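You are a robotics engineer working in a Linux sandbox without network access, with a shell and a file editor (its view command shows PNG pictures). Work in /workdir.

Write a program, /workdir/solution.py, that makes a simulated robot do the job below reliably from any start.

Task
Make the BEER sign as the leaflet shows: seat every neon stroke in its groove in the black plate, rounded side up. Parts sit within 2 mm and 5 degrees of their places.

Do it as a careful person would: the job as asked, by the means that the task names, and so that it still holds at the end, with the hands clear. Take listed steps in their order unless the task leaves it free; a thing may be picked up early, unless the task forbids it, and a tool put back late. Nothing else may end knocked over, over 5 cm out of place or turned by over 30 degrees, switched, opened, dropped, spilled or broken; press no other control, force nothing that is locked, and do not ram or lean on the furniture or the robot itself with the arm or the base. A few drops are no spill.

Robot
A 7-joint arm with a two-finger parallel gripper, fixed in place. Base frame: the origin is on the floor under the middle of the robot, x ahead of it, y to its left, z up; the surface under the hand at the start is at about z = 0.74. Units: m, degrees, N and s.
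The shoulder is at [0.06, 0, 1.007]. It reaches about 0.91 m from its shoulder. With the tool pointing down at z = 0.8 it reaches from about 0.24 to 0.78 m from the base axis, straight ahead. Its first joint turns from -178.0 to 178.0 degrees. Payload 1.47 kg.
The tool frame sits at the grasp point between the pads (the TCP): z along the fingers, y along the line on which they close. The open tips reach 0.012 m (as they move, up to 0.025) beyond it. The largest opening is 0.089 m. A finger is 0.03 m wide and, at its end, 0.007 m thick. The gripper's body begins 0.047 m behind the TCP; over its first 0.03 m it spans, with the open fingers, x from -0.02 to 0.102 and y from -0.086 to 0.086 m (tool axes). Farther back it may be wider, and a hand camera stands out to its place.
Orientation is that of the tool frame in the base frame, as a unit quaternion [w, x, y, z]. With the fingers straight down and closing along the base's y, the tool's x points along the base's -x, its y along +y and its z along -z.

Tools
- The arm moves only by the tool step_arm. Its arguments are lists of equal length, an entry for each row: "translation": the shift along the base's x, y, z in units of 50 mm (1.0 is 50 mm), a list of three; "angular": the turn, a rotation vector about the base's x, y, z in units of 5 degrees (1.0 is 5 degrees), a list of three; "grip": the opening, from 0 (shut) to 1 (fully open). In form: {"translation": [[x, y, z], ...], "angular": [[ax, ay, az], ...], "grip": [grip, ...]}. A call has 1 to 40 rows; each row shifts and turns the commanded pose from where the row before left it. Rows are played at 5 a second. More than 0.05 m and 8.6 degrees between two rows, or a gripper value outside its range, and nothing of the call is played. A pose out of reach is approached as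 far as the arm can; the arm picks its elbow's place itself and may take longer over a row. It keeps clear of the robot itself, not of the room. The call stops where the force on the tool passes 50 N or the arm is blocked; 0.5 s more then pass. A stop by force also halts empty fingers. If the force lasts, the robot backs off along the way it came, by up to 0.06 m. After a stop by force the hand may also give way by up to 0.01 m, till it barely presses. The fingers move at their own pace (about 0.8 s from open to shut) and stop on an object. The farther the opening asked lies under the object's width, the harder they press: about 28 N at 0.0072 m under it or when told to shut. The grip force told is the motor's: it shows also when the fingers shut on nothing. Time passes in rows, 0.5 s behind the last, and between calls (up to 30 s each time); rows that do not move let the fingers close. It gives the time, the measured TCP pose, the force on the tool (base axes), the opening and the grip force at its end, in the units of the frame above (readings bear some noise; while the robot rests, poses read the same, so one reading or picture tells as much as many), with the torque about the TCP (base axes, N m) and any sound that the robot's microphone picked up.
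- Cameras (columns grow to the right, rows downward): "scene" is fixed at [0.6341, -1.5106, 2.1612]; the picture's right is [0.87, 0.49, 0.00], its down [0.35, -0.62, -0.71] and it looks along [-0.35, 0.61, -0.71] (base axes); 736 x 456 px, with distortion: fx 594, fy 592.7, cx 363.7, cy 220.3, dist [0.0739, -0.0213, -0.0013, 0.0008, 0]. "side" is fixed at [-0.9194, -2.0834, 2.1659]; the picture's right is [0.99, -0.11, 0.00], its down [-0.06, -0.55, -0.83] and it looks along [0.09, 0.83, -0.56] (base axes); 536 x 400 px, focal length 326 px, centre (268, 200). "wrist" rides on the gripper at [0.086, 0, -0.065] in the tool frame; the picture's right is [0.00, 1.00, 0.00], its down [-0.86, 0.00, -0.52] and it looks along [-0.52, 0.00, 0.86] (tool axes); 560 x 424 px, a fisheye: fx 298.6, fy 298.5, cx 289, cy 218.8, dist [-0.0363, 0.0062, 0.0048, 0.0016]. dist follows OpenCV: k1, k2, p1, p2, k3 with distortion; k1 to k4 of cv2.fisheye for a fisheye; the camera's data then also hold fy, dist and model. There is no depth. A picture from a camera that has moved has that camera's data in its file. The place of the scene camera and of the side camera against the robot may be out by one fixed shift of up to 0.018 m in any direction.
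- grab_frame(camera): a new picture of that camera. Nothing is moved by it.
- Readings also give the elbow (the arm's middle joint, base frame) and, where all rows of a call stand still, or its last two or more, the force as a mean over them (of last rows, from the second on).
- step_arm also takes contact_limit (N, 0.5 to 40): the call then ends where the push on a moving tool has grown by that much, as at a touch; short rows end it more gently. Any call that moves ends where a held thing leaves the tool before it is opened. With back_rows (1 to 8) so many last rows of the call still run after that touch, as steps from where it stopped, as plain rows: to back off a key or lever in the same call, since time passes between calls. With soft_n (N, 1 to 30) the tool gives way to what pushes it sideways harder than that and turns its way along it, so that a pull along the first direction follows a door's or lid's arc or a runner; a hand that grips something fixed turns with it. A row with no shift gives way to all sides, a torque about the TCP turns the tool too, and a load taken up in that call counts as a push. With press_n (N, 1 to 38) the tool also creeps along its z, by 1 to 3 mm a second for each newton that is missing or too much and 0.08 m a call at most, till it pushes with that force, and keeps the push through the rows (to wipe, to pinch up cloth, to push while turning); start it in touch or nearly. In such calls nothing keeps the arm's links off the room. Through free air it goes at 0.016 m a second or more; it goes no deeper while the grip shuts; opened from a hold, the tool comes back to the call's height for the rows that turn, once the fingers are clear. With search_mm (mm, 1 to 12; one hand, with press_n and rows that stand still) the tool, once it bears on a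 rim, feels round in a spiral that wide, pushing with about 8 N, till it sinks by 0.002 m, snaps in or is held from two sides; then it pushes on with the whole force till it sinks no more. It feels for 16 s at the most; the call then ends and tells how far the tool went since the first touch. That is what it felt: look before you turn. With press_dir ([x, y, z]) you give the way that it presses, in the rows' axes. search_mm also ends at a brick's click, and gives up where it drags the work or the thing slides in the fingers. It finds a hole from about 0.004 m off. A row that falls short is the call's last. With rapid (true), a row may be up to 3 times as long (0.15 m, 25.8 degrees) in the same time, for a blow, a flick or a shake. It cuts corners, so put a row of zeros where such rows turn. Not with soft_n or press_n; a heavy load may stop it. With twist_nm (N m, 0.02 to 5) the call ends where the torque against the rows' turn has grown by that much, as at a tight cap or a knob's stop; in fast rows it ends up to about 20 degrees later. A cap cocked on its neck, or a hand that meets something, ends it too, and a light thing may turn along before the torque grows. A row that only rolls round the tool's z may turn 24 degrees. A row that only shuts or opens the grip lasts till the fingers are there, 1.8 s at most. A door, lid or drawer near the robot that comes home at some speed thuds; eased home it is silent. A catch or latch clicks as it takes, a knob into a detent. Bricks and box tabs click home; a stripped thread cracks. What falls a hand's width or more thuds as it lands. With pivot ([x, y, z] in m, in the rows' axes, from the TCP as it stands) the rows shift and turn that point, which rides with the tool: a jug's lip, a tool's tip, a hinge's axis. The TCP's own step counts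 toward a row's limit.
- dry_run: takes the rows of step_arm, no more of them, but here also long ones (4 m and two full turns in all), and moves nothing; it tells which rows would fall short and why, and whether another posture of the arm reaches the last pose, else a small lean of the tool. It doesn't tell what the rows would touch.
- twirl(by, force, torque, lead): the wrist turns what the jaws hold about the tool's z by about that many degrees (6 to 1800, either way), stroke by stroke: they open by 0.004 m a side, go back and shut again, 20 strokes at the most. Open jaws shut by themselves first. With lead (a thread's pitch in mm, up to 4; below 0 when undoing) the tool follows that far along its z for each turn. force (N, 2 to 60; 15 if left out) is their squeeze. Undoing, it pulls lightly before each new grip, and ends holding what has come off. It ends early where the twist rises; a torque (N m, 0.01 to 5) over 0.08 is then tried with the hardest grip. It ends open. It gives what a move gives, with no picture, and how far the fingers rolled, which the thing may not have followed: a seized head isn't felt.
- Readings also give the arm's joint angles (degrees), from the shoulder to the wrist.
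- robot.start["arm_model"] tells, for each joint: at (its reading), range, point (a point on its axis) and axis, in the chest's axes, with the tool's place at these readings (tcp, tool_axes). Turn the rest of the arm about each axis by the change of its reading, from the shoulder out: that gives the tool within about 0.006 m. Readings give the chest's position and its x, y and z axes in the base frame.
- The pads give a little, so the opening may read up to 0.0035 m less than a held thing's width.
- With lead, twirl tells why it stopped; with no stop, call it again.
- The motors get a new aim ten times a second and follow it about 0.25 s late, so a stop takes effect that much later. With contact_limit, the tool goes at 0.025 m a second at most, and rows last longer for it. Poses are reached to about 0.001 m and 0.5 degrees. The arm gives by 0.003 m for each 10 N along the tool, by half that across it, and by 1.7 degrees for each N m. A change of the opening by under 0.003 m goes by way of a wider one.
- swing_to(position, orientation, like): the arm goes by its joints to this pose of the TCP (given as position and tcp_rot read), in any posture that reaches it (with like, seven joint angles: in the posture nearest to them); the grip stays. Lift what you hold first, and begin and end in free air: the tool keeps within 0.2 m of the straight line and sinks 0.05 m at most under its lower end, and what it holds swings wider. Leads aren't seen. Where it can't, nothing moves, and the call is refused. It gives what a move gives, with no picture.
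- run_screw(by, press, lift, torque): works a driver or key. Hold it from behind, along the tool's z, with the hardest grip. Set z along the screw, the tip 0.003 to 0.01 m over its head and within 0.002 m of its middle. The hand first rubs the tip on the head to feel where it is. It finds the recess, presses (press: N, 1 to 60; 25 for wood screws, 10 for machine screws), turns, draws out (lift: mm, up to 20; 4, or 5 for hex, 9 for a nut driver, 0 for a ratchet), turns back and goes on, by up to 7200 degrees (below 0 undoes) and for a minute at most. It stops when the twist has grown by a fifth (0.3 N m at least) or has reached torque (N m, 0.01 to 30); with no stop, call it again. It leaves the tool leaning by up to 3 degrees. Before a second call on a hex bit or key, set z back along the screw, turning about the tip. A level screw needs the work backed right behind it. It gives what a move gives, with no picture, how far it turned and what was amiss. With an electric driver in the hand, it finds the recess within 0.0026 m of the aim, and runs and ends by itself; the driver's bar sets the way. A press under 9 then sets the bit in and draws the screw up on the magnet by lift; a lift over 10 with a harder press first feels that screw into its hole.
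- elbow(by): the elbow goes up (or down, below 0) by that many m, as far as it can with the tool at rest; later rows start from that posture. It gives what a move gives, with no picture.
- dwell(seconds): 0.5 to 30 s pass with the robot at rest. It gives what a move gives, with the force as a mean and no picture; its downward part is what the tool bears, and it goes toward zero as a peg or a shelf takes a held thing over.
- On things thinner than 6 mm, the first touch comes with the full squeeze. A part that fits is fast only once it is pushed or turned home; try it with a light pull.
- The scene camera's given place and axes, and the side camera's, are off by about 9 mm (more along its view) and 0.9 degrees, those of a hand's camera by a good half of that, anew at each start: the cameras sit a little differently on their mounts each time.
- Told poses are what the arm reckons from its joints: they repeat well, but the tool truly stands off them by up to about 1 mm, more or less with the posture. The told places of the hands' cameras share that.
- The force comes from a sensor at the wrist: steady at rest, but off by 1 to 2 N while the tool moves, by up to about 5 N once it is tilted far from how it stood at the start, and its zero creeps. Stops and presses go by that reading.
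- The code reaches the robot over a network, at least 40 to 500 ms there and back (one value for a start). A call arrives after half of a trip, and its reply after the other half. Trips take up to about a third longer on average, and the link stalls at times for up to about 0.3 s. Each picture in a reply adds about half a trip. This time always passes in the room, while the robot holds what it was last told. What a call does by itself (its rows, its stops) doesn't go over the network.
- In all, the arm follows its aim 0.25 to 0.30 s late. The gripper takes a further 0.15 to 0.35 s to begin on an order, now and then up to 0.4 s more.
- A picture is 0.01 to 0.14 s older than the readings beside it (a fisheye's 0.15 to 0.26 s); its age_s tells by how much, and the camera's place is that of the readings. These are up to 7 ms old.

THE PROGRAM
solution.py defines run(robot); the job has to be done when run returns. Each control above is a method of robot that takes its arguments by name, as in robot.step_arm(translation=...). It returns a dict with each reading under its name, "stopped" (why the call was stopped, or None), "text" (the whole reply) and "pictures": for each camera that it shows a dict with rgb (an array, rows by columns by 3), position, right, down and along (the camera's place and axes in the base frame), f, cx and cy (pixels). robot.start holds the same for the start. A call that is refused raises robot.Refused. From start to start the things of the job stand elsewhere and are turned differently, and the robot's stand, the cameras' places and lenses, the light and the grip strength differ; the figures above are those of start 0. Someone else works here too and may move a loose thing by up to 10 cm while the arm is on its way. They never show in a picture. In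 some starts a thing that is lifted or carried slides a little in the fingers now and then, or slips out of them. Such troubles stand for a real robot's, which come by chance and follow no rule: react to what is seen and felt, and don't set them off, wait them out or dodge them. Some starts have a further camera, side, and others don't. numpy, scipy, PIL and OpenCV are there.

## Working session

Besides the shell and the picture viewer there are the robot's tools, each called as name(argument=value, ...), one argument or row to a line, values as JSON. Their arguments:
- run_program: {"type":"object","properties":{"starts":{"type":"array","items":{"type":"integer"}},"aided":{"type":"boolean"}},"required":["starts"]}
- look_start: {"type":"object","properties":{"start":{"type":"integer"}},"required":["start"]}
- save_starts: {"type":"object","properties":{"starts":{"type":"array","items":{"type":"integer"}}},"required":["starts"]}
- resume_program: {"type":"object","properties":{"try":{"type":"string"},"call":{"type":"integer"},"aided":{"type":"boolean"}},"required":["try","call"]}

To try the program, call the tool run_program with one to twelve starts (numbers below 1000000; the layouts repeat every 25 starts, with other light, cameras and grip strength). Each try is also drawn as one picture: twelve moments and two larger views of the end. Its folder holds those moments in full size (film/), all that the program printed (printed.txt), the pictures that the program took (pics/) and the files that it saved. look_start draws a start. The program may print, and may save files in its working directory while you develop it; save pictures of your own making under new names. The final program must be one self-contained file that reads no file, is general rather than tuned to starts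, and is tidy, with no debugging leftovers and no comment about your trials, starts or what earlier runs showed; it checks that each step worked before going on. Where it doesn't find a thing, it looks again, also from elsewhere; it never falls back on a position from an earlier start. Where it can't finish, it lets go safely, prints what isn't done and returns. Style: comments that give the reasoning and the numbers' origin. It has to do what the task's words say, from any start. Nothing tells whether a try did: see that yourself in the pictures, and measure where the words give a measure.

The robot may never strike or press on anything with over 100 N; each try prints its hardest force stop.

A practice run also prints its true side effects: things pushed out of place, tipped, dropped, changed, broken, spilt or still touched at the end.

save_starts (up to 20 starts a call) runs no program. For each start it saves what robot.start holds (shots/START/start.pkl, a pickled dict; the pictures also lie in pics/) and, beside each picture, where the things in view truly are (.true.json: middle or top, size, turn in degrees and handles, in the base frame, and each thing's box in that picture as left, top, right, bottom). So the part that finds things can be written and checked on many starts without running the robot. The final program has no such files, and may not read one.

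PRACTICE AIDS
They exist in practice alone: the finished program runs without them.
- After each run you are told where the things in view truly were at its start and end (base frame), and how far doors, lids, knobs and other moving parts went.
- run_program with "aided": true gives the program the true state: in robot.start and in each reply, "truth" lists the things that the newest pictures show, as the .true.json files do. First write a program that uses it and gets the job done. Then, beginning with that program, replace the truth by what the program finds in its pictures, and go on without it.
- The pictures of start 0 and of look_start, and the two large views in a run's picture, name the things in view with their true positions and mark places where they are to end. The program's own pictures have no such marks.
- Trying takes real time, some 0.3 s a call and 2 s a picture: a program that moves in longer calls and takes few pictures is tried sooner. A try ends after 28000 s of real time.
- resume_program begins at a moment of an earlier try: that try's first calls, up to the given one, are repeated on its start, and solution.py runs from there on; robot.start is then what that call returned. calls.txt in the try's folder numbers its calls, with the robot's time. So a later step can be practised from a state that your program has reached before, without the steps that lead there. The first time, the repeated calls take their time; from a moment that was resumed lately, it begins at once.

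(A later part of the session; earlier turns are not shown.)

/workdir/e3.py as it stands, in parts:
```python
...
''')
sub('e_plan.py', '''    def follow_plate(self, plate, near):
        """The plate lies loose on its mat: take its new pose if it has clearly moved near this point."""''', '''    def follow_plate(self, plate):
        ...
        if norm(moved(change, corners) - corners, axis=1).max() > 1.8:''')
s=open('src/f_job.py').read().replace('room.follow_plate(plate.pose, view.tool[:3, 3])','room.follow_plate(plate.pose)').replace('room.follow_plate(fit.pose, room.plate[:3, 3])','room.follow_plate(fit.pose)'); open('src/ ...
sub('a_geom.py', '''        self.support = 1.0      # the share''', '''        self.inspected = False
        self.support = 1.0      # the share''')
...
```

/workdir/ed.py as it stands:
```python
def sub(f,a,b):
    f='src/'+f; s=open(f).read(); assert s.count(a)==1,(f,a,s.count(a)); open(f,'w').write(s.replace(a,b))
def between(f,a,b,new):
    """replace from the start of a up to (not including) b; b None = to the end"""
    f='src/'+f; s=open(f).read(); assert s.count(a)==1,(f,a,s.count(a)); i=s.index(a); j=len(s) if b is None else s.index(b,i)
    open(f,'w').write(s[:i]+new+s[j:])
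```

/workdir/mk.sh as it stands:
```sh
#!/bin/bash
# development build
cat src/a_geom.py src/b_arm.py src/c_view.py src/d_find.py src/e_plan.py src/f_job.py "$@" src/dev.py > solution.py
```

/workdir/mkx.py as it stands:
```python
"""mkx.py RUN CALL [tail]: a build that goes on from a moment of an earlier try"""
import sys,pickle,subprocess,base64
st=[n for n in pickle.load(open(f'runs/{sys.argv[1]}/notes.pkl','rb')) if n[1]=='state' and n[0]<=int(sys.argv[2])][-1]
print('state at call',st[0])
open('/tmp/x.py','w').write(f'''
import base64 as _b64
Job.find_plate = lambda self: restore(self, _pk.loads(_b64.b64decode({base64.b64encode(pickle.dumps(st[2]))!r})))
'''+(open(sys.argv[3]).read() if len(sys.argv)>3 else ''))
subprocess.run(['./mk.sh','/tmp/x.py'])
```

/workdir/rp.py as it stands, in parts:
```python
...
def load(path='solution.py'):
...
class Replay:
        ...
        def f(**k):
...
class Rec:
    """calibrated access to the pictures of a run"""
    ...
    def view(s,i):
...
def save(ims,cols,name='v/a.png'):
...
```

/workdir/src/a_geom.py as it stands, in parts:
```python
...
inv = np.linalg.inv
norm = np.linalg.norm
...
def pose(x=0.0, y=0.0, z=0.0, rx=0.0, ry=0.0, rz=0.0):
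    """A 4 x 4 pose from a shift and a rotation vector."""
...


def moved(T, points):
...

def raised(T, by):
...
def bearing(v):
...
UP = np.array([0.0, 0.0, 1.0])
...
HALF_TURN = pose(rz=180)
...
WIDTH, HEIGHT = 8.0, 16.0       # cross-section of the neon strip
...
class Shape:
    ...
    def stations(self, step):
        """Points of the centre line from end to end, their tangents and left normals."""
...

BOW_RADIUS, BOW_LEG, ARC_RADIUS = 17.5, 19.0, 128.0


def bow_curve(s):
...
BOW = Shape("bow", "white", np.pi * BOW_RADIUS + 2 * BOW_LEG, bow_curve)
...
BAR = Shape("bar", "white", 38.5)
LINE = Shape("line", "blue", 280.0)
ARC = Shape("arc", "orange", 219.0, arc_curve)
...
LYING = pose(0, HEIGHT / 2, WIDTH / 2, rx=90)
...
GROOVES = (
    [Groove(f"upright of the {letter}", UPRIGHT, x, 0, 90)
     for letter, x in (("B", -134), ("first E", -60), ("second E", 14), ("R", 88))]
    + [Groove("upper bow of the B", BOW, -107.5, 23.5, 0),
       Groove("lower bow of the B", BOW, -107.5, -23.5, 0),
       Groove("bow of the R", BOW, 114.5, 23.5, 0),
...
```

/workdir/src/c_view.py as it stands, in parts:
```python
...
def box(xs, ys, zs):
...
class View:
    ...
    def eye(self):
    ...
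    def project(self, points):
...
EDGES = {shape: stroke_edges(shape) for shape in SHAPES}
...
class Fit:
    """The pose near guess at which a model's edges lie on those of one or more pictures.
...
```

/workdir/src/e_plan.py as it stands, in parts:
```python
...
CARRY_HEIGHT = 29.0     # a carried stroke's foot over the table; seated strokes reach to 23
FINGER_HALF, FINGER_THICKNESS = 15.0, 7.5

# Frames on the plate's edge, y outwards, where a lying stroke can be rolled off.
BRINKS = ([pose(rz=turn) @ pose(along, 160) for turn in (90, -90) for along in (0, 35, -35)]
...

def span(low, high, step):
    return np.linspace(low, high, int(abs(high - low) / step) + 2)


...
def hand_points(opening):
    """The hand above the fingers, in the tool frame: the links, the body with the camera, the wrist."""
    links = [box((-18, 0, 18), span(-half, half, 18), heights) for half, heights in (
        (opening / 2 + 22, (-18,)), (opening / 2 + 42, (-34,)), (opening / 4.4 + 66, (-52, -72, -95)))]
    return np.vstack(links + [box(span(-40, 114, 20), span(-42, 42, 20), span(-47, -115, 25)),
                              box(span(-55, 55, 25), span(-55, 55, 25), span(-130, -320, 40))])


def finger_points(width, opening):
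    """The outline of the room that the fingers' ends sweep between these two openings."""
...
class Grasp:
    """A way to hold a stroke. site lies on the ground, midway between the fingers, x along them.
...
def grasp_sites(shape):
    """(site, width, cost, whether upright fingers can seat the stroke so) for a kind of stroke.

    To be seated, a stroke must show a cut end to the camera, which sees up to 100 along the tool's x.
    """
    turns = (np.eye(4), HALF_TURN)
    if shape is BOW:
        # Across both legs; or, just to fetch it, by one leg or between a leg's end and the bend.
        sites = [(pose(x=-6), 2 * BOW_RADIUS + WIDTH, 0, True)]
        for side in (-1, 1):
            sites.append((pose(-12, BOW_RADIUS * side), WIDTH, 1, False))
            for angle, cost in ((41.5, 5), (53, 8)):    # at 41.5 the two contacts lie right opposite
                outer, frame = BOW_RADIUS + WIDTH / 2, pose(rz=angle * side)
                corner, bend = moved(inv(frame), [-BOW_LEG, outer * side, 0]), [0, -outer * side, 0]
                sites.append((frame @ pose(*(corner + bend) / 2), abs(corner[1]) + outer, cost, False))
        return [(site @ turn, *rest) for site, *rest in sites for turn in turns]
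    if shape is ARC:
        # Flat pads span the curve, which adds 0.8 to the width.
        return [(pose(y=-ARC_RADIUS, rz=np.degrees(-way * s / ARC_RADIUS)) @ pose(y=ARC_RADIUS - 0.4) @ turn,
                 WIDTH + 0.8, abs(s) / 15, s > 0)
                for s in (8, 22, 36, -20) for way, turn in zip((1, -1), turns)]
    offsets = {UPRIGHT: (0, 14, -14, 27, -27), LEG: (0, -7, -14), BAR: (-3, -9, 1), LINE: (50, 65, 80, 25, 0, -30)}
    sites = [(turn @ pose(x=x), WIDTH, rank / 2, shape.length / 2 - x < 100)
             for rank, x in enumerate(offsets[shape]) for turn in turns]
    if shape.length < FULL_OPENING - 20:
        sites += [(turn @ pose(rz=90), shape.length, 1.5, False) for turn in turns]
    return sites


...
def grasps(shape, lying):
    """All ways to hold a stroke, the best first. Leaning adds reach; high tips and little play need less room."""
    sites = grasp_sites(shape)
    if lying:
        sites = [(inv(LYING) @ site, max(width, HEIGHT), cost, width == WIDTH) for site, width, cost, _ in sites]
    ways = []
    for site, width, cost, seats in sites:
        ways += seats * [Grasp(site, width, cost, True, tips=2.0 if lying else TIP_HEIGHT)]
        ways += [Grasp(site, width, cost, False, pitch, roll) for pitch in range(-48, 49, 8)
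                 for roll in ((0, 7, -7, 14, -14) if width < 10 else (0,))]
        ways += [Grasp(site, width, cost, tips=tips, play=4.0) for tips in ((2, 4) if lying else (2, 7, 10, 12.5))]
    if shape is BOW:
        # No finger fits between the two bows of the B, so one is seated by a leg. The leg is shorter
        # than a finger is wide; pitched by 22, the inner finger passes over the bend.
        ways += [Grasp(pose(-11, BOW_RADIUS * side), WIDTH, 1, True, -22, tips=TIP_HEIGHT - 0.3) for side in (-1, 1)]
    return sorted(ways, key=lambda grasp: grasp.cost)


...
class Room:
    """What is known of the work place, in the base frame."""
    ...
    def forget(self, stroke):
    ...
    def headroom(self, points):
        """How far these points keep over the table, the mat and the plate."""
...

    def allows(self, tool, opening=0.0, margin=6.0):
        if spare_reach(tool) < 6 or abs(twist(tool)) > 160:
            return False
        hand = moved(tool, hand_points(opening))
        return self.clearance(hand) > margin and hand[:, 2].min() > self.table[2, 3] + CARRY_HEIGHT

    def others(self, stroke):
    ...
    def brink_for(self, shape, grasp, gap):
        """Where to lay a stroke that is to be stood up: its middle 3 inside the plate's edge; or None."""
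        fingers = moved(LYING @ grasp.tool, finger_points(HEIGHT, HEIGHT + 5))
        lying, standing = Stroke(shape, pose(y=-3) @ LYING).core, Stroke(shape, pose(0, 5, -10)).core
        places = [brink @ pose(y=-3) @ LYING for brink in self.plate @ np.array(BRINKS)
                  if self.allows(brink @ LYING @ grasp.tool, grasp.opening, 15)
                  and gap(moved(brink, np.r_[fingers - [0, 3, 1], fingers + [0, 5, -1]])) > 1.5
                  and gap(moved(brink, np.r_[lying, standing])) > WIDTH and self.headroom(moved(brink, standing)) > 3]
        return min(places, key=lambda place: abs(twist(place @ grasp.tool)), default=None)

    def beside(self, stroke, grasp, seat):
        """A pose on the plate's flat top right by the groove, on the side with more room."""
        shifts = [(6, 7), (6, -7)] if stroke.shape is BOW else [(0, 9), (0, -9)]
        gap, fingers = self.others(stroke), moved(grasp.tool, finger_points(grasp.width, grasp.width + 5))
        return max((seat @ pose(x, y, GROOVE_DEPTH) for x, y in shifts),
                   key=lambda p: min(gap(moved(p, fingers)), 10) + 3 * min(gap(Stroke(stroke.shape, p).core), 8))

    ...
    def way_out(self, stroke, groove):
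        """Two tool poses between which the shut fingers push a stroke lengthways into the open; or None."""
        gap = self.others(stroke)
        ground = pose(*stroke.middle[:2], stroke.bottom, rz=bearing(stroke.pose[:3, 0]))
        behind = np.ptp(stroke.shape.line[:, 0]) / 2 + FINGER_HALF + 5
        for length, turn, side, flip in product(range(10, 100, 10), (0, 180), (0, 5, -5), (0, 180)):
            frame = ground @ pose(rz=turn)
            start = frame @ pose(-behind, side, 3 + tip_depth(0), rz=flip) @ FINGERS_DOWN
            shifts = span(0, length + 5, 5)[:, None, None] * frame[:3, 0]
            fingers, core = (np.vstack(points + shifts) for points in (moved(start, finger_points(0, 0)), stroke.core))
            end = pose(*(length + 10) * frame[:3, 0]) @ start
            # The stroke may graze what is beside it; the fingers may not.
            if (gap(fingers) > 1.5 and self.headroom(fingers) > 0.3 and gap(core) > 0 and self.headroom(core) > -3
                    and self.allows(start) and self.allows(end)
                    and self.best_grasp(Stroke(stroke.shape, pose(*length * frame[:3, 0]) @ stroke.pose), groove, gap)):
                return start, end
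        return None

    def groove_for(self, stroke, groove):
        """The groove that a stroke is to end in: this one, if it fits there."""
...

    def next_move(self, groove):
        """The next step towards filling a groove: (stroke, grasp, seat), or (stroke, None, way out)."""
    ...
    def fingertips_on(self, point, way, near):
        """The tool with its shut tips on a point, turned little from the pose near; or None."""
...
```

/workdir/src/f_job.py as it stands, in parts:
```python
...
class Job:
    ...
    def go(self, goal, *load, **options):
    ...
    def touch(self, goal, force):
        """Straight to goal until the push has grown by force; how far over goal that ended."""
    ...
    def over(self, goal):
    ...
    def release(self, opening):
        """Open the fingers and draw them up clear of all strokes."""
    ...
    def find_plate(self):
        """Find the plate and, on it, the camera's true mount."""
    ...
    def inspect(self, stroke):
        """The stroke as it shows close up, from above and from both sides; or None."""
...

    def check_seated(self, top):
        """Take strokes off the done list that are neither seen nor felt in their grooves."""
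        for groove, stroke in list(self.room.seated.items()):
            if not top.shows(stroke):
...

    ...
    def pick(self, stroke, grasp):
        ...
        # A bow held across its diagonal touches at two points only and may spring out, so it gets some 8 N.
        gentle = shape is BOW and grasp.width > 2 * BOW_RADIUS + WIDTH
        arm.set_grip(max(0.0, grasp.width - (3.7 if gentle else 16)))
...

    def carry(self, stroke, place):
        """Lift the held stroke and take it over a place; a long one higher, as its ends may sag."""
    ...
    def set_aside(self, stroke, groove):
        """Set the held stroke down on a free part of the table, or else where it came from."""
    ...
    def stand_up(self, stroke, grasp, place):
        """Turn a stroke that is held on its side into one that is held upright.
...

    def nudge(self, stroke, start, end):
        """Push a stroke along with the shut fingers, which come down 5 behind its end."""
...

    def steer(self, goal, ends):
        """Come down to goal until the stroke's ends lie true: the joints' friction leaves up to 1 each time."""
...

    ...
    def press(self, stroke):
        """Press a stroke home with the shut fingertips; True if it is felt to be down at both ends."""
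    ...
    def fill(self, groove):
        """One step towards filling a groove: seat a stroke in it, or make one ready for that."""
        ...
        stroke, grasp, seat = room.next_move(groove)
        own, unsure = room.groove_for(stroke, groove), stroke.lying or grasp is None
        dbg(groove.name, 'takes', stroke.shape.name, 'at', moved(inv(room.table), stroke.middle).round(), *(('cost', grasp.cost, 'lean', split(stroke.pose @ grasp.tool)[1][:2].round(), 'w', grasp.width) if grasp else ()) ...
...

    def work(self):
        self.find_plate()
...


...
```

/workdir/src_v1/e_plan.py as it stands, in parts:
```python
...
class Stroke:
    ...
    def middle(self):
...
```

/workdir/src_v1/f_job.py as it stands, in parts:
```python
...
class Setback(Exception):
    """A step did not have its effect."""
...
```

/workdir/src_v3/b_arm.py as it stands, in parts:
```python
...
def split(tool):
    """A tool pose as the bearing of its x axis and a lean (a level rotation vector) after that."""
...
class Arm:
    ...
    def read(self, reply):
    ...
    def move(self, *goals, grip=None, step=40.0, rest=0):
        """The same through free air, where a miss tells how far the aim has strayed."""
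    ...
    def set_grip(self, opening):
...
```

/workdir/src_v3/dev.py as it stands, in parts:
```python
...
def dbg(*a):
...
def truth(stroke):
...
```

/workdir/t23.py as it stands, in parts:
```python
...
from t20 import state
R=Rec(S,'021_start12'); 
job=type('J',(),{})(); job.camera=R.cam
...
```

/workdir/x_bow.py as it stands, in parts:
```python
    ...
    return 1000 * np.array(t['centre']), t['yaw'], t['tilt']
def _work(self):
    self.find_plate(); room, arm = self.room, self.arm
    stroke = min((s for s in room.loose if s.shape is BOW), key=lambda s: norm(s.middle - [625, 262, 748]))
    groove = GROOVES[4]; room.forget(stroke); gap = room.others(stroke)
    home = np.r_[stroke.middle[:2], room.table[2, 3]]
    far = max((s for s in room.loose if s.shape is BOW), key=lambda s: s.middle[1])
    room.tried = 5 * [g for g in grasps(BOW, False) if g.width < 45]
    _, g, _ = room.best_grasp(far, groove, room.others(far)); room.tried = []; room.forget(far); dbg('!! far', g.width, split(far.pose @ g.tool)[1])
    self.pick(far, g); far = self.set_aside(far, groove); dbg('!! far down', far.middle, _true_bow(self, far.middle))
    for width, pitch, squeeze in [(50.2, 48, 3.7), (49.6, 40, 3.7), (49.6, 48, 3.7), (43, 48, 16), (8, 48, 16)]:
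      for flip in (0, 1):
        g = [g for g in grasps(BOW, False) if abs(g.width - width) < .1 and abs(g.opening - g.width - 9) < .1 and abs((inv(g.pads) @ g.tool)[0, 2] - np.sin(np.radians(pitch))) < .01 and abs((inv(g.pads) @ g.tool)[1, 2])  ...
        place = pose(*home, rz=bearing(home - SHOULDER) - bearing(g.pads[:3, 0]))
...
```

```bash
cd /workdir; ./lg 024_start13 1435 1690 | grep -E "takes|stood|grip| at \[.*axis" | cut -c1-170; python3 - <<'E'
from rp import *
S=load(); R=Rec(S,'024_start13'); L=R.r.all
for i in (105,300,362,745,955,1189,1246,1449,1559,1601,1644,1685):
    out=[]
    for j in (i-3,i-1):
        R.arm.read(L[j][2]); out.append(S.moved(S.inv(R.plate),R.arm.tool[:3,3]).round(1)); out.append(R.arm.force.round())
    print(i,*out)
E
python3 - <<'E'
import cv2,numpy as np,glob
fs=sorted(glob.glob('/workdir/runs/024_start13/top*.png'),key=lambda f:int(f.split('top')[-1][:-4]))
def c(p):
    im=cv2.imread(p)[250:660,380:880].copy(); cv2.putText(im,p[-11:],(5,15),0,.5,(0,255,255)); return cv2.resize(im,None,fx=.8,fy=.8)
L=[c(f) for f in fs[-6:]]
cv2.imwrite('/workdir/v/a.png',np.vstack([np.hstack(L[i:i+3]) for i in (0,3)]))
E
```

```text
[1438] at [353.39 432.66 765.76] lying axis [-0.01 0.99 -0.11] 0.87 0.88 ('true', [0.351, 0.433, 0.764], 91.0, 84)
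[1438] upper blue line takes line at [-78 44 25] cost 0.0 lean [-6 -0] w 16.0
[1443] grip 16.0 16.0 [0.57 0.01 0.66 0.26 0.33 -0.01]
[1449] stood 6.7
[1480] at [284.34 487.95 750.28] axis [0.71 0.71 0] 0.75 0.79 ('true', [0.282, 0.488, 0.75], 45.0, 0)
[1480] upper blue line takes line at [-166 34 10] cost 1.0 lean [0 -0] w 8.0
[1485] grip 8.1 8.0 [0.33 -0.47 -0.34 -0.19 0.17 0.36]
[1508] lower blue line takes line at [285 -30 8] cost 0.0 lean [0 -0] w 8.0
[1513] grip 8.1 8.0 [-0.33 0.15 0.66 -0.04 0.1 0]
[1548] at [473.86 185.17 759.55] lying axis [0.11 0.99 0.11] 0.96 0.96 ('true', [0.472, 0.186, 0.759], 84.0, 92)
[1548] lower blue line takes line at [183 -43 19] cost 0.0 lean [6 -1] w 16.0
[1553] grip 15.7 16.0 [-0.17 -0.56 -0.95 0 -0.18 -0.05]
[1559] stood 15.7
[1589] at [237.49 288.46 746.82] lying axis [-0.39 0.92 0] 0.86 0.86 ('true', [0.236, 0.288, 0.746], 113.0, 90)
[1589] lower blue line takes line at [-56 -139 7] cost 1.0 lean [0 0] w 16.0
[1595] grip 15.7 16.0 [0.29 -0.44 -0.55 -0.13 -0.07 0.01]
[1601] stood 15.7
[1633] at [519.65 252.21 747.82] lying axis [-0.72 -0.7 -0] 0.76 0.77 ('true', [0.518, 0.253, 0.746], -135.0, 90)
[1633] lower blue line takes line at [167 36 8] cost 0.5 lean [0 -0] w 16.0
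[1638] grip 15.7 16.0 [0.18 0.35 0.27 0 -0.06 -0.07]
[1644] stood 0.0
[1674] at [517.93 250.85 747.82] lying axis [-0.72 -0.7 -0] 0.77 0.77 ('true', [0.517, 0.251, 0.746], -135.0, 90)
[1674] lower blue line takes line at [167 34 8] cost 1.0 lean [0 -0] w 16.0
[1679] grip 15.7 16.0 [0.09 0.26 0.7 0.32 0.07 0.01]
[1685] stood 15.7
105 [-157.4    8.3   28.3] [0. 0. 0.] [-165.4    7.    25.7] [ 0.  0. -1.]
300 [ -52.3 -130.6   26.5] [-1. -0.  0.] [ -54.8 -137.3   25.8] [-0. -0. -0.]
362 [156.7  34.9  27.8] [-0. -1. -0.] [164.9  35.3  25.4] [-1. -0. -0.]
745 [157.8  35.4  27.7] [-1. -1.  0.] [164.9  34.8  25.2] [-1. -1.  0.]
955 [157.   32.   27.2] [-1. -1.  0.] [164.1  32.1  25.6] [-1. -1.  0.]
1189 [ -49.9 -130.9   32.2] [-1. -0.  0.] [ -52.6 -139.1   25.3] [-1. -0.  0.]
1246 [156.6  32.   27.2] [-2. -0.  0.] [165.   32.3  26.1] [-2. -0. -0.]
1449 [-157.1   86.    27.9] [-2. -1.  1.] [-164.6   84.    25.7] [-2. -1.  1.]
1559 [ -98.5 -110.4   29.5] [-2. -0.  1.] [-102.  -118.9   25.6] [-2. -0.  1.]
1601 [157.8 116.2  27.4] [-2. -1.  2.] [164.7 114.7  25.7] [-2. -0.  1.]
1644 [156.6 100.1  28.1] [-2. -0.  2.] [165.4  99.8  25.8] [-2. -0.  1.]
1685 [157.4 115.5  27.3] [-2. -0.  2.] [164.7 115.4  25.7] [-2. -1.  1.]
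```

View /workdir/v/a.png

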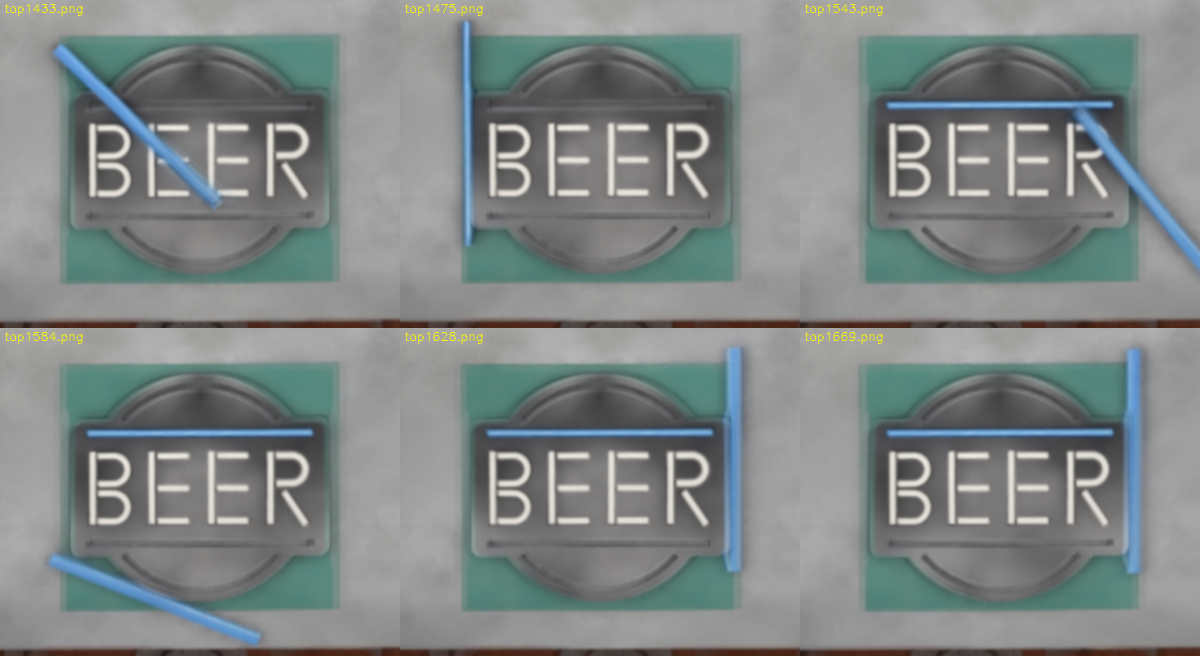

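```bash
cd /workdir; python3 - <<'E'
from ed import *
between('e_plan.py','# Frames on the plate','def span','''# Frames on the plate's edge, y outwards, where a lying stroke can be rolled off; the straight ends do best.
BRINKS = np.array([pose(rz=turn) @ pose(along, 160) for along in (0, 35, -35) for turn in (90, -90)]
                  + [pose(rz=turn + more) @ pose(y=143) for more in (0, 22, -22) for turn in (180, 0)])


''')
sub('e_plan.py','''        sites = [(inv(LYING) @ site, max(width, HEIGHT), cost, width == WIDTH) for site, width, cost, _ in sites]
''','''        # Its seat is the brink, where the fingers must push near its middle.
        sites = [(inv(LYING) @ site, max(width, HEIGHT), cost, width == WIDTH and abs(site[0, 3]) < 28)
                 for site, width, cost, _ in sites]
''')
between('e_plan.py','        places = [brink @ pose(y=-3)','    def beside','''        for brink in self.plate @ (BRINKS[:2] if shape is LINE else BRINKS):
            if (self.allows(brink @ LYING @ grasp.tool, grasp.opening, 15)
                    and gap(moved(brink, np.r_[fingers - [0, 3, 1], fingers + [0, 5, -1]])) > 1.5
                    and gap(moved(brink, np.r_[lying, standing])) > WIDTH
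                    and self.headroom(moved(brink, standing)) > 3):
                return brink @ pose(y=-3) @ LYING
        return None

''')
open('x_line.py','w').write('''
def _work(self):
    self.find_plate(); room, arm = self.room, self.arm
    for g in GROOVES[:14]: room.seated[g] = Stroke(g.shape, room.plate @ g.seat)
    for groove in GROOVES[14:16]:
        stroke, grasp, seat = room.next_move(groove); room.forget(stroke); self.pick(stroke, grasp)
        arm.move(raised(arm.aim, 12), step=5); arm.move(arm.aim @ pose(rx=30), rest=1); arm.holding = False; arm.set_grip(30); arm.move(raised(arm.aim, 40))
        stroke = self.inspect(stroke); room.loose.append(stroke)
        for _ in range(4):
            if groove not in room.seated: self.fill(groove)
Job.work = _work
''')
E
python3 mkx.py 020_start12 43 x_line.py
```

```text
state at call 43
```

resume_program(
  try="020_start12",
  call=43,
  aided=true,
)

```text
start 12: the program ran to its end; ended at 244 s after 84 calls; force stops 0; side effects: none; picture: runs/025_start12/film.png
truly, at the start (base frame, m): white neon upright middle [0.024, 0.426, 0.748], turned -55.0 degrees; white neon upright middle [0.098, 0.491, 0.748], turned 34.0 degrees; white neon upright middle [0.316, 0.688, 0.748], turned -28.0 degrees; white neon upright middle [0.077, 0.536, 0.748], turned -149.0 degrees; white neon bow middle [0.162, 0.648, 0.748], turned -13.0 degrees; white neon bow middle [0.103, 0.807, 0.748], turned 150.0 degrees; white neon bow middle [0.625, 0.262, 0.748], turned 68.0 degrees; short white neon bar middle [0.225, 0.259, 0.748], turned -23.0 degrees; short white neon bar middle [0.394, 0.118, 0.748], turned 48.0 degrees; short white neon bar middle [0.598, 0.162, 0.748], turned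 66.0 degrees; short white neon bar middle [0.527, 0.172, 0.748], turned -48.0 degrees; short white neon bar middle [0.742, 0.006, 0.748], turned 152.0 degrees; white neon leg middle [0.699, 0.325, 0.748], turned -99.0 degrees; long blue neon line middle [0.203, 0.527, 0.748], turned 46.0 degrees; long blue neon line middle [0.518, 0.25, 0.748], turned -139.0 degrees; orange neon arc middle [-0.011, 0.698, 0.748], turned -164.0 degrees
truly, at the end (base frame, m): white neon upright middle [0.024, 0.426, 0.748], turned -55.0 degrees; white neon upright middle [0.098, 0.491, 0.748], turned 34.0 degrees; white neon upright middle [0.316, 0.688, 0.748], turned -28.0 degrees; white neon upright middle [0.077, 0.536, 0.748], turned -149.0 degrees; white neon bow middle [0.162, 0.648, 0.748], turned -13.0 degrees; white neon bow middle [0.103, 0.807, 0.748], turned 150.0 degrees; white neon bow middle [0.625, 0.262, 0.748], turned 68.0 degrees; short white neon bar middle [0.225, 0.259, 0.748], turned -23.0 degrees; short white neon bar middle [0.394, 0.118, 0.748], turned 48.0 degrees; short white neon bar middle [0.598, 0.162, 0.748], turned 66.0 degrees; short white neon bar middle [0.527, 0.172, 0.748], turned -48.0 degrees; short white neon bar middle [0.742, 0.006, 0.748], turned 152.0 degrees; white neon leg middle [0.699, 0.325, 0.748], turned -99.0 degrees; long blue neon line middle [0.291, 0.333, 0.755], turned 135.0 degrees; long blue neon line middle [0.389, 0.431, 0.755], turned -45.0 degrees; orange neon arc middle [-0.011, 0.698, 0.748], turned -164.0 degrees
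```

```bash
cd /workdir; ./lg 025_start12 | grep -E "takes|stood|grip| at \[.*axis|!!|Stop|press" | cut -c1-170 | head -30; ./lg 024_start13 574 640 | grep -v "leaflet\|plate 0" | cut -c1-170 | head -30;  ./lg 024_start13 1322 1368 | grep -E "takes|look| at |aside" | cut -c1-170
```

```text
[5] grip 8.0 8.0 [-0.21 -0.27 -0.45 0.03 0.34 0.18]
[15] at [507.3 264.27 748.08] axis [0.76 0.65 0] 0.83 0.85 ('true', [0.507, 0.264, 0.748], -139.0, 0)
[15] upper blue line takes line at [202 35 8] cost 0.0 lean [0 -0] w 8.0
[20] grip 8.0 8.0 [-0.41 0.25 0.26 0.07 0.15 0.36]
[37] press [-0.27]
[40] press [-0.08]
[45] grip 8.0 8.0 [0.82 0.01 -0.57 0.1 0.13 0.36]
[55] at [190.54 539.98 748.08] axis [0.69 0.72 0] 0.91 0.94 ('true', [0.19, 0.54, 0.748], 46.0, 0)
[55] lower blue line takes line at [-217 6 8] cost 0.0 lean [0 -0] w 8.0
[60] grip 8.0 8.0 [-0.2 -0.31 0.86 0.19 -0.17 -0.11]
[81] press [-0.32]
[84] press [-0.23]
[578] found [('bow', 6, -0.44), ('bow', 3, -0.61), ('bow', 54, 0.94), ('bow', 22, 0.41)]
[584] inspect bow [(0.63, 0), (0.62, 0), (0.38, 0), (0.34, 10), (0.3, 10), (0.2, 0)]
[584] at [447.94 334.76 761.91] axis [0.63 -0.78 0.01] 0.91 0.91 ('true', [0.445, 0.336, 0.76], -51.0, 180)
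[584] survey 11 missing []
[584] bow of the R takes bow at [58 43 22] cost 0.0 lean [0 -1] w 43.0
[586] look [0.2 0.34 -0.03 -0.02] 0.86 0.67
[589] grip 42.8 43.0 [0.74 -0.03 -0.14 -0.41 -0.07 -0.02]
[596] rest 1.83 2.5 [-1.16 -0.19 0.23] 0.89 0.73 plate [0.32 1.15 0.21 -0.01] 0.94
[599] push [-0.3 0.3 0.3] 2.1 [-2 -1 1]
[600] home [-0.5 0.3 0.3] 1.7 [-5 -3 10]
[605] rest 0.29 2.5 [0.01 0.03 0] 0.89 0.73 plate [0.5 0.9 0.25 -0.04] 0.93
[610] push [-0.6 0.7 0.7] 2.2 [-1 0 2]
[611] home [-0.7 0.3 0.3] 1.4 [-6 -2 10]
[616] rest 0.12 2.6 [0 -0.02 0.04] 0.91 0.82 plate [0.51 0.8 0.27 -0.02] 0.95
[619] push [-0.3 0.3 0.3] 2.6 [-2 0 1]
[620] home [-0.6 0.4 0.4] 1.7 [-6 -2 10]
[623] aside [24.76 200.01 8]
[626] SETBACK the stroke did not go in
[1329] at [410.36 295.91 761.49] axis [0.85 -0.53 0] 0.82 0.82 ('true', [0.409, 0.297, 0.76], -32.0, 180)
[1329] bottom bar of the second E takes bar at [60 -11 21] cost 16.25 lean [26 31] w 8.0
[1331] look [1 0.8 -0.18 0.9] 0.88 0.57
[1336] aside [198.09 -15.99 8]
[1339] bottom bar of the second E takes bar at [198 -16 8] cost 0.5 lean [0 0] w 8.0
[1341] look [0.23 2.06 0.34 -0.03] 0.93 0.69
[1364] upper blue line takes line at [248 56 8] cost 0.0 lean [0 -0] w 8.0
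[1366] look [0 0 0 0] 0.0 0.0
```

```bash
cd /workdir; ./mk.sh; cat > t24.py <<'E'
from rp import *
S=load(); INV=S.pose(z=16,rx=180); C=[]
for run in ('024_start13','019_start11','021_start12','020_start12','025_start12'):
    R=Rec(S,run)
    if run[:3]=='024': print([(t['name'],t['centre'],t['tilt']) for t in R.r.all[[i for i in R.ids if i>1646][0]][2]['truth'] if t.get('tilt',0)>3])
    for i,k,x in R.notes:
        if k!='fit3' or x[0]=='arc' or x[1][2,2]<.97: continue
        sh=[h for h in S.SHAPES if h.name==x[0]][0]; views=[R.view(j) for j in R.ids if i-5<=j<=i]; s=S.Stroke(sh,x[1]); t=S.truth(s)
        if not t or np.linalg.norm(1000*np.array(t[1])-s.middle)>6 or 3<t[3]<177: continue
        C.append((run,i,sh,x[1],views,t,R.plate))
ims=[]
for run,i,sh,T,views,t,plate in C:
    m=S.Stroke(sh,T).middle; z=plate[2,3]-12+1000*t[1][2]-748
    G=S.pose(m[0],m[1],z,rz=S.bearing(T[:3,0])); post=S.pose(*-sh.middle); out=[]
    for free in (.001,1):
        for P in (post,post@INV):
            f=S.Fit(views,[v.clear for v in views],G@P,S.EDGES[sh],sh.colour,(5,5,5*free,.01,.01,8),(7,4,3,2),2.,np.linalg.inv(P)); out.append(f.merit)
            if free==1 and P is post: dz=f.pose[2,3]-z
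    print(run[:3],i,sh.name,t[3],np.array(out),round(dz,1))
    if t[3]>90 or (run[:3]=='024' and sh.name in('bar','bow') and len(ims)<18):
        for v in views:
            c=v.project(m).round().astype(int); im=cv2.getRectSubPix(np.asarray(v.picture['rgb']),(100,100),(float(c[0]),float(c[1]))); im=cv2.resize(im,None,fx=2,fy=2,interpolation=cv2.INTER_CUBIC); cv2.putText(im,f'{i} {t[3]}',(3,12),0,.45,(255,255,0)); ims.append(im)
save(ims,6)
E
python3 t24.py
```

```text
[('white neon bow', [0.473, 0.282, 0.755], 180), ('short white neon bar', [0.375, 0.289, 0.755], 180), ('long blue neon line', [0.517, 0.251, 0.746], 90)]
024 116 upright 0 [0.67 0.37 0.69 0.67] -0.2
024 248 upright 0 [0.71 0.33 0.7  0.69] 0.1
024 311 upright 0 [0.57 0.39 0.62 0.57] 0.6
024 373 upright 0 [0.44 0.54 0.64 0.63] 1.1
024 440 bow 180 [0.38 0.57 0.53 0.58] 1.7
024 584 bow 180 [0.33 0.65 0.62 0.67] 1.6
024 656 bow 180 [0.39 0.63 0.6  0.62] 2.0
024 756 leg 0 [0.45 0.53 0.57 0.57] 1.6
024 966 bar 0 [0.41 0.47 0.5  0.53] 1.3
024 1103 bar 0 [0.61 0.34 0.66 0.7 ] 0.2
024 1257 bar 0 [0.35 0.5  0.56 0.57] 1.4
024 1329 bar 180 [0.4  0.58 0.58 0.67] 1.2
024 1396 line 0 [0.55 0.57 0.71 0.73] 1.0
024 1480 line 0 [0.6  0.4  0.61 0.62] 0.6
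019 77 upright 0 [0.52 0.31 0.55 0.54] -0.3
019 139 upright 0 [0.49 0.37 0.5  0.47] 0.3
019 207 upright 0 [0.62 0.39 0.62 0.6 ] 0.1
019 299 upright 0 [0.59 0.35 0.58 0.55] 0.1
019 367 upright 0 [0.68 0.35 0.69 0.64] 0.2
019 498 bow 0 [0.49 0.41 0.49 0.48] 0.6
019 1071 bar 0 [0.53 0.37 0.53 0.48] 0.2
019 1093 bar 0 [0.5  0.4  0.52 0.51] 0.4
019 1221 bar 0 [0.69 0.38 0.73 0.71] -0.2
019 1284 bar 0 [0.51 0.35 0.52 0.49] 0.1
019 1340 bar 0 [0.65 0.32 0.66 0.67] -0.1
019 1855 line 0 [0.66 0.42 0.72 0.72] 0.4
019 1935 line 0 [0.65 0.46 0.71 0.72] 0.4
019 2476 leg 0 [0.68 0.38 0.68 0.66] 0.0
019 2483 bar 0 [0.71 0.34 0.72 0.74] 0.0
019 2518 leg 0 [0.55 0.41 0.56 0.56] 0.2
021 86 upright 0 [0.68 0.42 0.73 0.7 ] 0.5
021 161 upright 0 [0.72 0.37 0.75 0.74] 0.2
020 83 upright 0 [0.78 0.36 0.78 0.78] -0.1
020 149 upright 0 [0.65 0.34 0.7  0.69] -0.2
025 15 line 0 [0.64 0.49 0.64 0.69] 0.2
025 55 line 0 [0.59 0.52 0.67 0.73] 0.6
```

View /workdir/v/a.png

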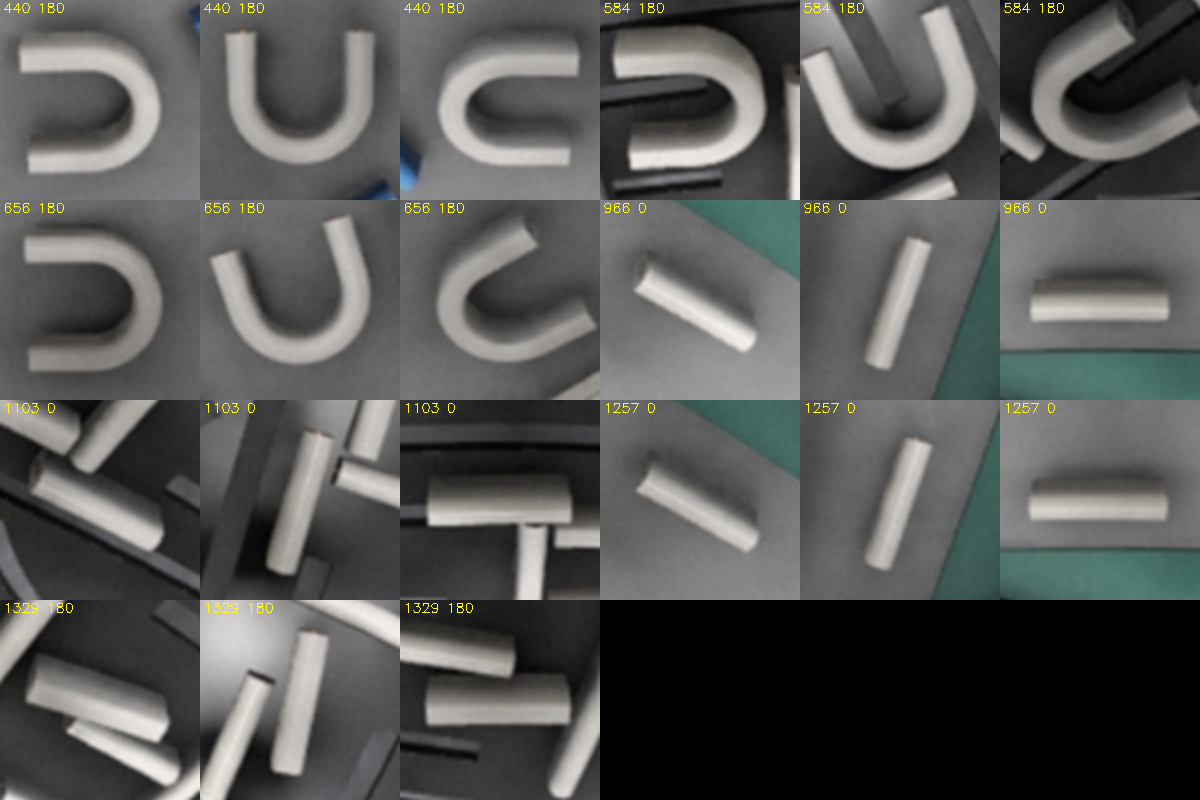

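```bash
cd /workdir; python3 - <<'E'
from ed import *
sub('e_plan.py','''[box(span(-40, 114, 20), span(-42, 42, 20), span(-47, -115, 25)),
''','''[box(span(-22, 114, 20), span(-42, 42, 20), (-47,)),
                              box(span(-40, 114, 20), span(-42, 42, 20), span(-77, -115, 25)),
''')
sub('e_plan.py','    def groove_for','''    def upending(self, bow):
        """(grasp, frame on the ground, pose) for standing a bow on the ends of its legs, at the frame's origin.

        It has to be turned by more than 70 to stay up. The hand can lean by 22 with its camera
        underneath and by 58 the other way. The fingers keep just short of the legs' ends.
        """
        ways = (Grasp(pose(x=1.2), BOW_WIDTH, 0, pitch=22), Grasp(pose(x=-5.3, rz=180), BOW_WIDTH, 0, pitch=-58))
        for turn, grasp in product((0, 45, -45, 90, -90, 135, -135), ways):
            frame = bow.pose @ pose(rz=turn) @ pose(x=26)       # from there it falls to about where it is
            place = frame @ pose(ry=-80) @ pose(x=BOW_LEG)
            if all(self.allows(p @ grasp.tool, grasp.opening) for p in (bow.pose, place)):
                return grasp, frame, place
        raise Setback("the hand has no room to turn the bow over")

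    def groove_for''')
sub('e_plan.py','(pose(x=-6), 2 * BOW_RADIUS + WIDTH, 0, True)','(pose(x=-6), BOW_WIDTH, 0, True)')
sub('f_job.py','grasp.width > 2 * BOW_RADIUS + WIDTH','grasp.width > BOW_WIDTH')
sub('a_geom.py','17.5, 19.0, 128.0\n','17.5, 19.0, 128.0\nBOW_WIDTH = 2 * BOW_RADIUS + WIDTH\n')
between('f_job.py','    def nudge','    def steer','''    def nudge(self, start, end):
        """Bring the shut fingers down to start and push on to end; the shift by which they fell short."""
        self.go(raised(start, 35), grip=0)
        if self.touch(start, 4) > 2:
            raise Setback("the fingers met something")
        self.touch(end, 5)
        short = (end - self.arm.tool)[:2, 3]
        dbg(' nudge', short)
        self.arm.move(raised(self.arm.aim, 35), step=10)
        if norm(short) > 8:
            raise Setback("the stroke did not give way")

    def is_round_on_top(self, stroke):
        """Feel a standing stroke, as it looks much the same upside down.

        The pads begin 1 behind the tips, so they pinch it 1.8 under its top.
        There the round side is under 7 wide, and the foot has the full 8.
        """
        arm, (centre, along, _) = self.arm, stroke.shape.stations(1.0)
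        i = 3 if stroke.shape is BOW else len(centre) // 2
        tool = self.room.fingertips_on(moved(stroke.pose, centre[i] + HEIGHT * UP),
                                       bearing(stroke.pose[:3, :3] @ along[i]), arm.aim)
        if tool is None:
            return True
        self.go(raised(tool, 18), grip=0)
        height = self.touch(raised(tool, -6), 2) - 6
        if abs(height) > 3.5:
            raise Setback("the stroke is not where it was put")
        arm.move(raised(tool, 4), grip=WIDTH + 10, rest=3)
        arm.move(raised(tool, height - 2.8), step=2)
        arm.set_grip(0)
        width = arm.opening
        dbg(' feel', stroke.shape.name, height, self.over(tool) - height, width)
        self.release(WIDTH + 10)
        return width < 7.5

    def tip_over(self, stroke):
        """Tip a stroke that stands upside down: a straight one on to its side, a bow by way of its ends on to its foot."""
        frame, tips, fallen = stroke.pose @ pose(y=WIDTH / 2, rz=90), 10.5, stroke.pose @ pose(y=-12)
        if stroke.shape is BOW:
            grasp, frame, place = self.room.upending(stroke)
            self.pick(stroke, grasp)
            self.carry(stroke, place)
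            self.touch(raised(place @ inv(self.held), -4), 2)
            self.release(grasp.opening)
            self.arm.move(raised(self.arm.aim, 25))
            tips, fallen = 28, frame @ pose(x=-HEIGHT - BOW_LEG, rz=180)
        start = self.room.fingertips_on(moved(frame, [FINGER_HALF + 6, 0, tips]), bearing(frame[:3, 1]), self.arm.aim)
        if start is None:
            raise Setback("the fingers have no room at the stroke")
        self.nudge(start, pose(*-31 * frame[:3, 0]) @ start)
        return Stroke(stroke.shape, fallen)

''')
sub('f_job.py','and push on to end; the shift by which they fell short.','and push on to end.')
between('f_job.py','        own, unsure = ','    def work','''        own = room.groove_for(stroke, groove)
        # A stroke that had to be looked for may have tumbled, unless it is as broad as an arc.
        tumbled = stroke.inspected and stroke.shape is not ARC
        dbg(groove.name, 'takes', stroke.shape.name, 'at', moved(inv(room.table), stroke.middle).round(), *(('cost', grasp.cost, 'lean', split(stroke.pose @ grasp.tool)[1][:2].round(), 'w', grasp.width) if grasp else ()))
        room.forget(stroke)     # after a setback it has to be found anew
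        if grasp is None:
            start, end, stroke.pose = seat
            self.nudge(start, end)
            return self.find_again(stroke)
        room.tried.append(grasp)
        self.pick(stroke, grasp)
        if seat is not None and stroke.lying:
            stroke = self.stand_up(stroke, grasp, seat)
        elif seat is not None and own is groove and not tumbled:
            if not self.seat(stroke, grasp, seat):
                self.set_aside(stroke, own)
                raise Setback("the stroke did not go in")
            if not self.press(stroke):
                raise Setback("the stroke is not down in its groove")
            room.seated[groove], room.tried = stroke, []
            return
        stroke = self.set_aside(stroke, own)
        room.tried.remove(grasp)
        if stroke.lying:
            self.find_again(stroke)
        elif tumbled and not self.is_round_on_top(stroke):
            self.find_again(self.tip_over(stroke))
        else:
            room.loose.append(stroke)

''')
sub('f_job.py','    def check_seated','''    def find_again(self, stroke):
        stroke = self.inspect(stroke)
        if stroke is None:
            raise Setback("the stroke is not where it was put")
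        self.room.loose.append(stroke)

    def check_seated''')
sub('f_job.py','            return self.find_again(stroke)\n','            self.find_again(stroke)\n            return\n')
sub('e_plan.py','"""Two tool poses between which the shut fingers push a stroke lengthways into the open; or None."""','"""How the shut fingers can push a stroke lengthways into the open: (start, end, its new pose); or None."""')
sub('e_plan.py','            end = pose(*(length + 10) * frame[:3, 0]) @ start\n','            end, there = pose(*(length + 10) * frame[:3, 0]) @ start, pose(*length * frame[:3, 0]) @ stroke.pose\n')
sub('e_plan.py','Stroke(stroke.shape, pose(*length * frame[:3, 0]) @ stroke.pose), groove, gap)):\n                return start, end','Stroke(stroke.shape, there), groove, gap)):\n                return start, end, pose(*5 * frame[:3, 0]) @ there      # 5 farther than needed')
sub('e_plan.py','span(0, length + 5, 5)','span(0, length + 10, 5)')
open('x_line.py','w').write('''
def _work(self):
    self.find_plate(); room, arm = self.room, self.arm
    for g in GROOVES[:14]:
        if g not in (GROOVES[4], GROOVES[5], GROOVES[9]): room.seated[g] = Stroke(g.shape, room.plate @ g.seat)
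    for groove in (GROOVES[4], GROOVES[5], GROOVES[9], GROOVES[14], GROOVES[15]):
        stroke, grasp, seat = room.next_move(groove); room.forget(stroke)
        if stroke.shape is BOW: self.pick(stroke, grasp); stroke = self.set_aside(stroke, groove)
        self.find_again(self.tip_over(stroke))
        if stroke.shape is BAR: room.loose[-1].pose = room.loose[-1].pose @ inv(LYING) @ HALF_TURN @ LYING
        for _ in range(5):
            if groove not in room.seated: self.fill(groove)
Job.work = _work
''')
E
python3 mkx.py 020_start12 43 x_line.py
```

```text
state at call 43
```

resume_program(
  try="020_start12",
  call=43,
  aided=true,
)

```text
start 12: the program ran to its end; ended at 105 s after 12 calls; force stops 0; side effects: none; picture: runs/026_start12/film.png
truly, at the start (base frame, m): white neon upright middle [0.024, 0.426, 0.748], turned -55.0 degrees; white neon upright middle [0.098, 0.491, 0.748], turned 34.0 degrees; white neon upright middle [0.316, 0.688, 0.748], turned -28.0 degrees; white neon upright middle [0.077, 0.536, 0.748], turned -149.0 degrees; white neon bow middle [0.162, 0.648, 0.748], turned -13.0 degrees; white neon bow middle [0.103, 0.807, 0.748], turned 150.0 degrees; white neon bow middle [0.625, 0.262, 0.748], turned 68.0 degrees; short white neon bar middle [0.225, 0.259, 0.748], turned -23.0 degrees; short white neon bar middle [0.394, 0.118, 0.748], turned 48.0 degrees; short white neon bar middle [0.598, 0.162, 0.748], turned 66.0 degrees; short white neon bar middle [0.527, 0.172, 0.748], turned -48.0 degrees; short white neon bar middle [0.742, 0.006, 0.748], turned 152.0 degrees; white neon leg middle [0.699, 0.325, 0.748], turned -99.0 degrees; long blue neon line middle [0.203, 0.527, 0.748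], turned 46.0 degrees; long blue neon line middle [0.518, 0.25, 0.748], turned -139.0 degrees; orange neon arc middle [-0.011, 0.698, 0.748], turned -164.0 degrees
truly, at the end (base frame, m): white neon bow middle [0.607, 0.261, 0.748], turned 128.0 degrees; short white neon bar middle [0.225, 0.259, 0.748], turned -23.0 degrees; short white neon bar middle [0.394, 0.118, 0.748], turned 48.0 degrees; short white neon bar middle [0.654, 0.19, 0.748], turned -73.0 degrees; short white neon bar middle [0.598, 0.162, 0.748], turned 66.0 degrees; short white neon bar middle [0.527, 0.172, 0.748], turned -48.0 degrees; short white neon bar middle [0.742, 0.006, 0.748], turned 152.0 degrees; white neon leg middle [0.699, 0.325, 0.748], turned -99.0 degrees; long blue neon line middle [0.203, 0.527, 0.748], turned 46.0 degrees; long blue neon line middle [0.518, 0.25, 0.748], turned -139.0 degrees; orange neon arc middle [-0.011, 0.698, 0.748], turned -164.0 degrees; orange neon arc middle [0.65, 0.076, 0.748], turned -132.0 degrees; grooved black plate middle [0.339, 0.382, 0.747], turned -45.0 degrees; orange neon reel middle [0.909, 0.329, 0.758], turned -93.0 degrees; beer sign leaflet middle [0.625, 0.592, 0.873], turned -45.0 degrees
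```

```bash
cd /workdir; ./lg 026_start12 | grep -E "takes|stood|grip| at \[.*axis|!!|Stop|feel|nudge" | cut -c1-150 | head -60
```

```text
[5] grip 42.8 43.0 [-0.03 0.14 -0.14 0.05 -0.01 0.02]
Stopped: the hand has no room to turn the bow over
```

```bash
cd /workdir; cat > t25.py <<'E'
from rp import *
S=load(); room=S.Room(S.pose(400,900,752))
for g in (S.Grasp(S.pose(x=1.2),43,0,pitch=22),S.Grasp(S.pose(x=-5.3,rz=180),43,0,pitch=-58)):
    print([(S.moved(P@g.tool,S.hand_points(52))[:,2].min().round(1),S.moved(P@g.tool,S.finger_points(43,52))[:,2].min().round(1)) for P in (np.eye(4),S.pose(ry=-80)@S.pose(x=19))])
for r in (300,400,500,550,600,650):
    o=[]
    for yaw in range(0,181,30):
        try: room.upending(S.Stroke(S.BOW,S.pose(60+r,0,740,rz=yaw))); o.append(1)
        except S.Setback: o.append(0)
    print(r,o)
E
python3 t25.py
```

```text
[(np.float64(30.2), np.float64(2.0)), (np.float64(21.7), np.float64(2.3))]
[(np.float64(21.4), np.float64(2.0)), (np.float64(30.8), np.float64(2.6))]
300 [0, 0, 0, 0, 0, 0, 0]
400 [0, 0, 0, 0, 0, 0, 0]
500 [0, 0, 0, 0, 0, 0, 0]
550 [0, 0, 0, 0, 0, 0, 0]
600 [0, 0, 0, 0, 0, 0, 0]
650 [0, 0, 0, 0, 0, 0, 0]
```

```bash
cd /workdir; python3 - <<'E'
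from ed import *
sub('e_plan.py','def allows(self, tool, opening=0.0, margin=6.0):','def allows(self, tool, opening=0.0, margin=6.0, floor=CARRY_HEIGHT):')
sub('e_plan.py','> self.table[2, 3] + CARRY_HEIGHT\n','> self.table[2, 3] + floor\n')
sub('e_plan.py','self.allows(p @ grasp.tool, grasp.opening) for p in','self.allows(p @ grasp.tool, grasp.opening, floor=HEIGHT + 4) for p in')
E
./mk.sh; python3 t25.py; python3 mkx.py 020_start12 43 x_line.py
```

```text
[(np.float64(30.2), np.float64(2.0)), (np.float64(21.7), np.float64(2.3))]
[(np.float64(21.4), np.float64(2.0)), (np.float64(30.8), np.float64(2.6))]
300 [1, 1, 1, 1, 1, 1, 0]
400 [1, 1, 1, 1, 1, 1, 1]
500 [1, 1, 1, 1, 1, 1, 1]
550 [1, 1, 1, 1, 1, 1, 1]
600 [1, 1, 1, 1, 1, 1, 1]
650 [0, 0, 1, 1, 1, 1, 1]
state at call 43
```

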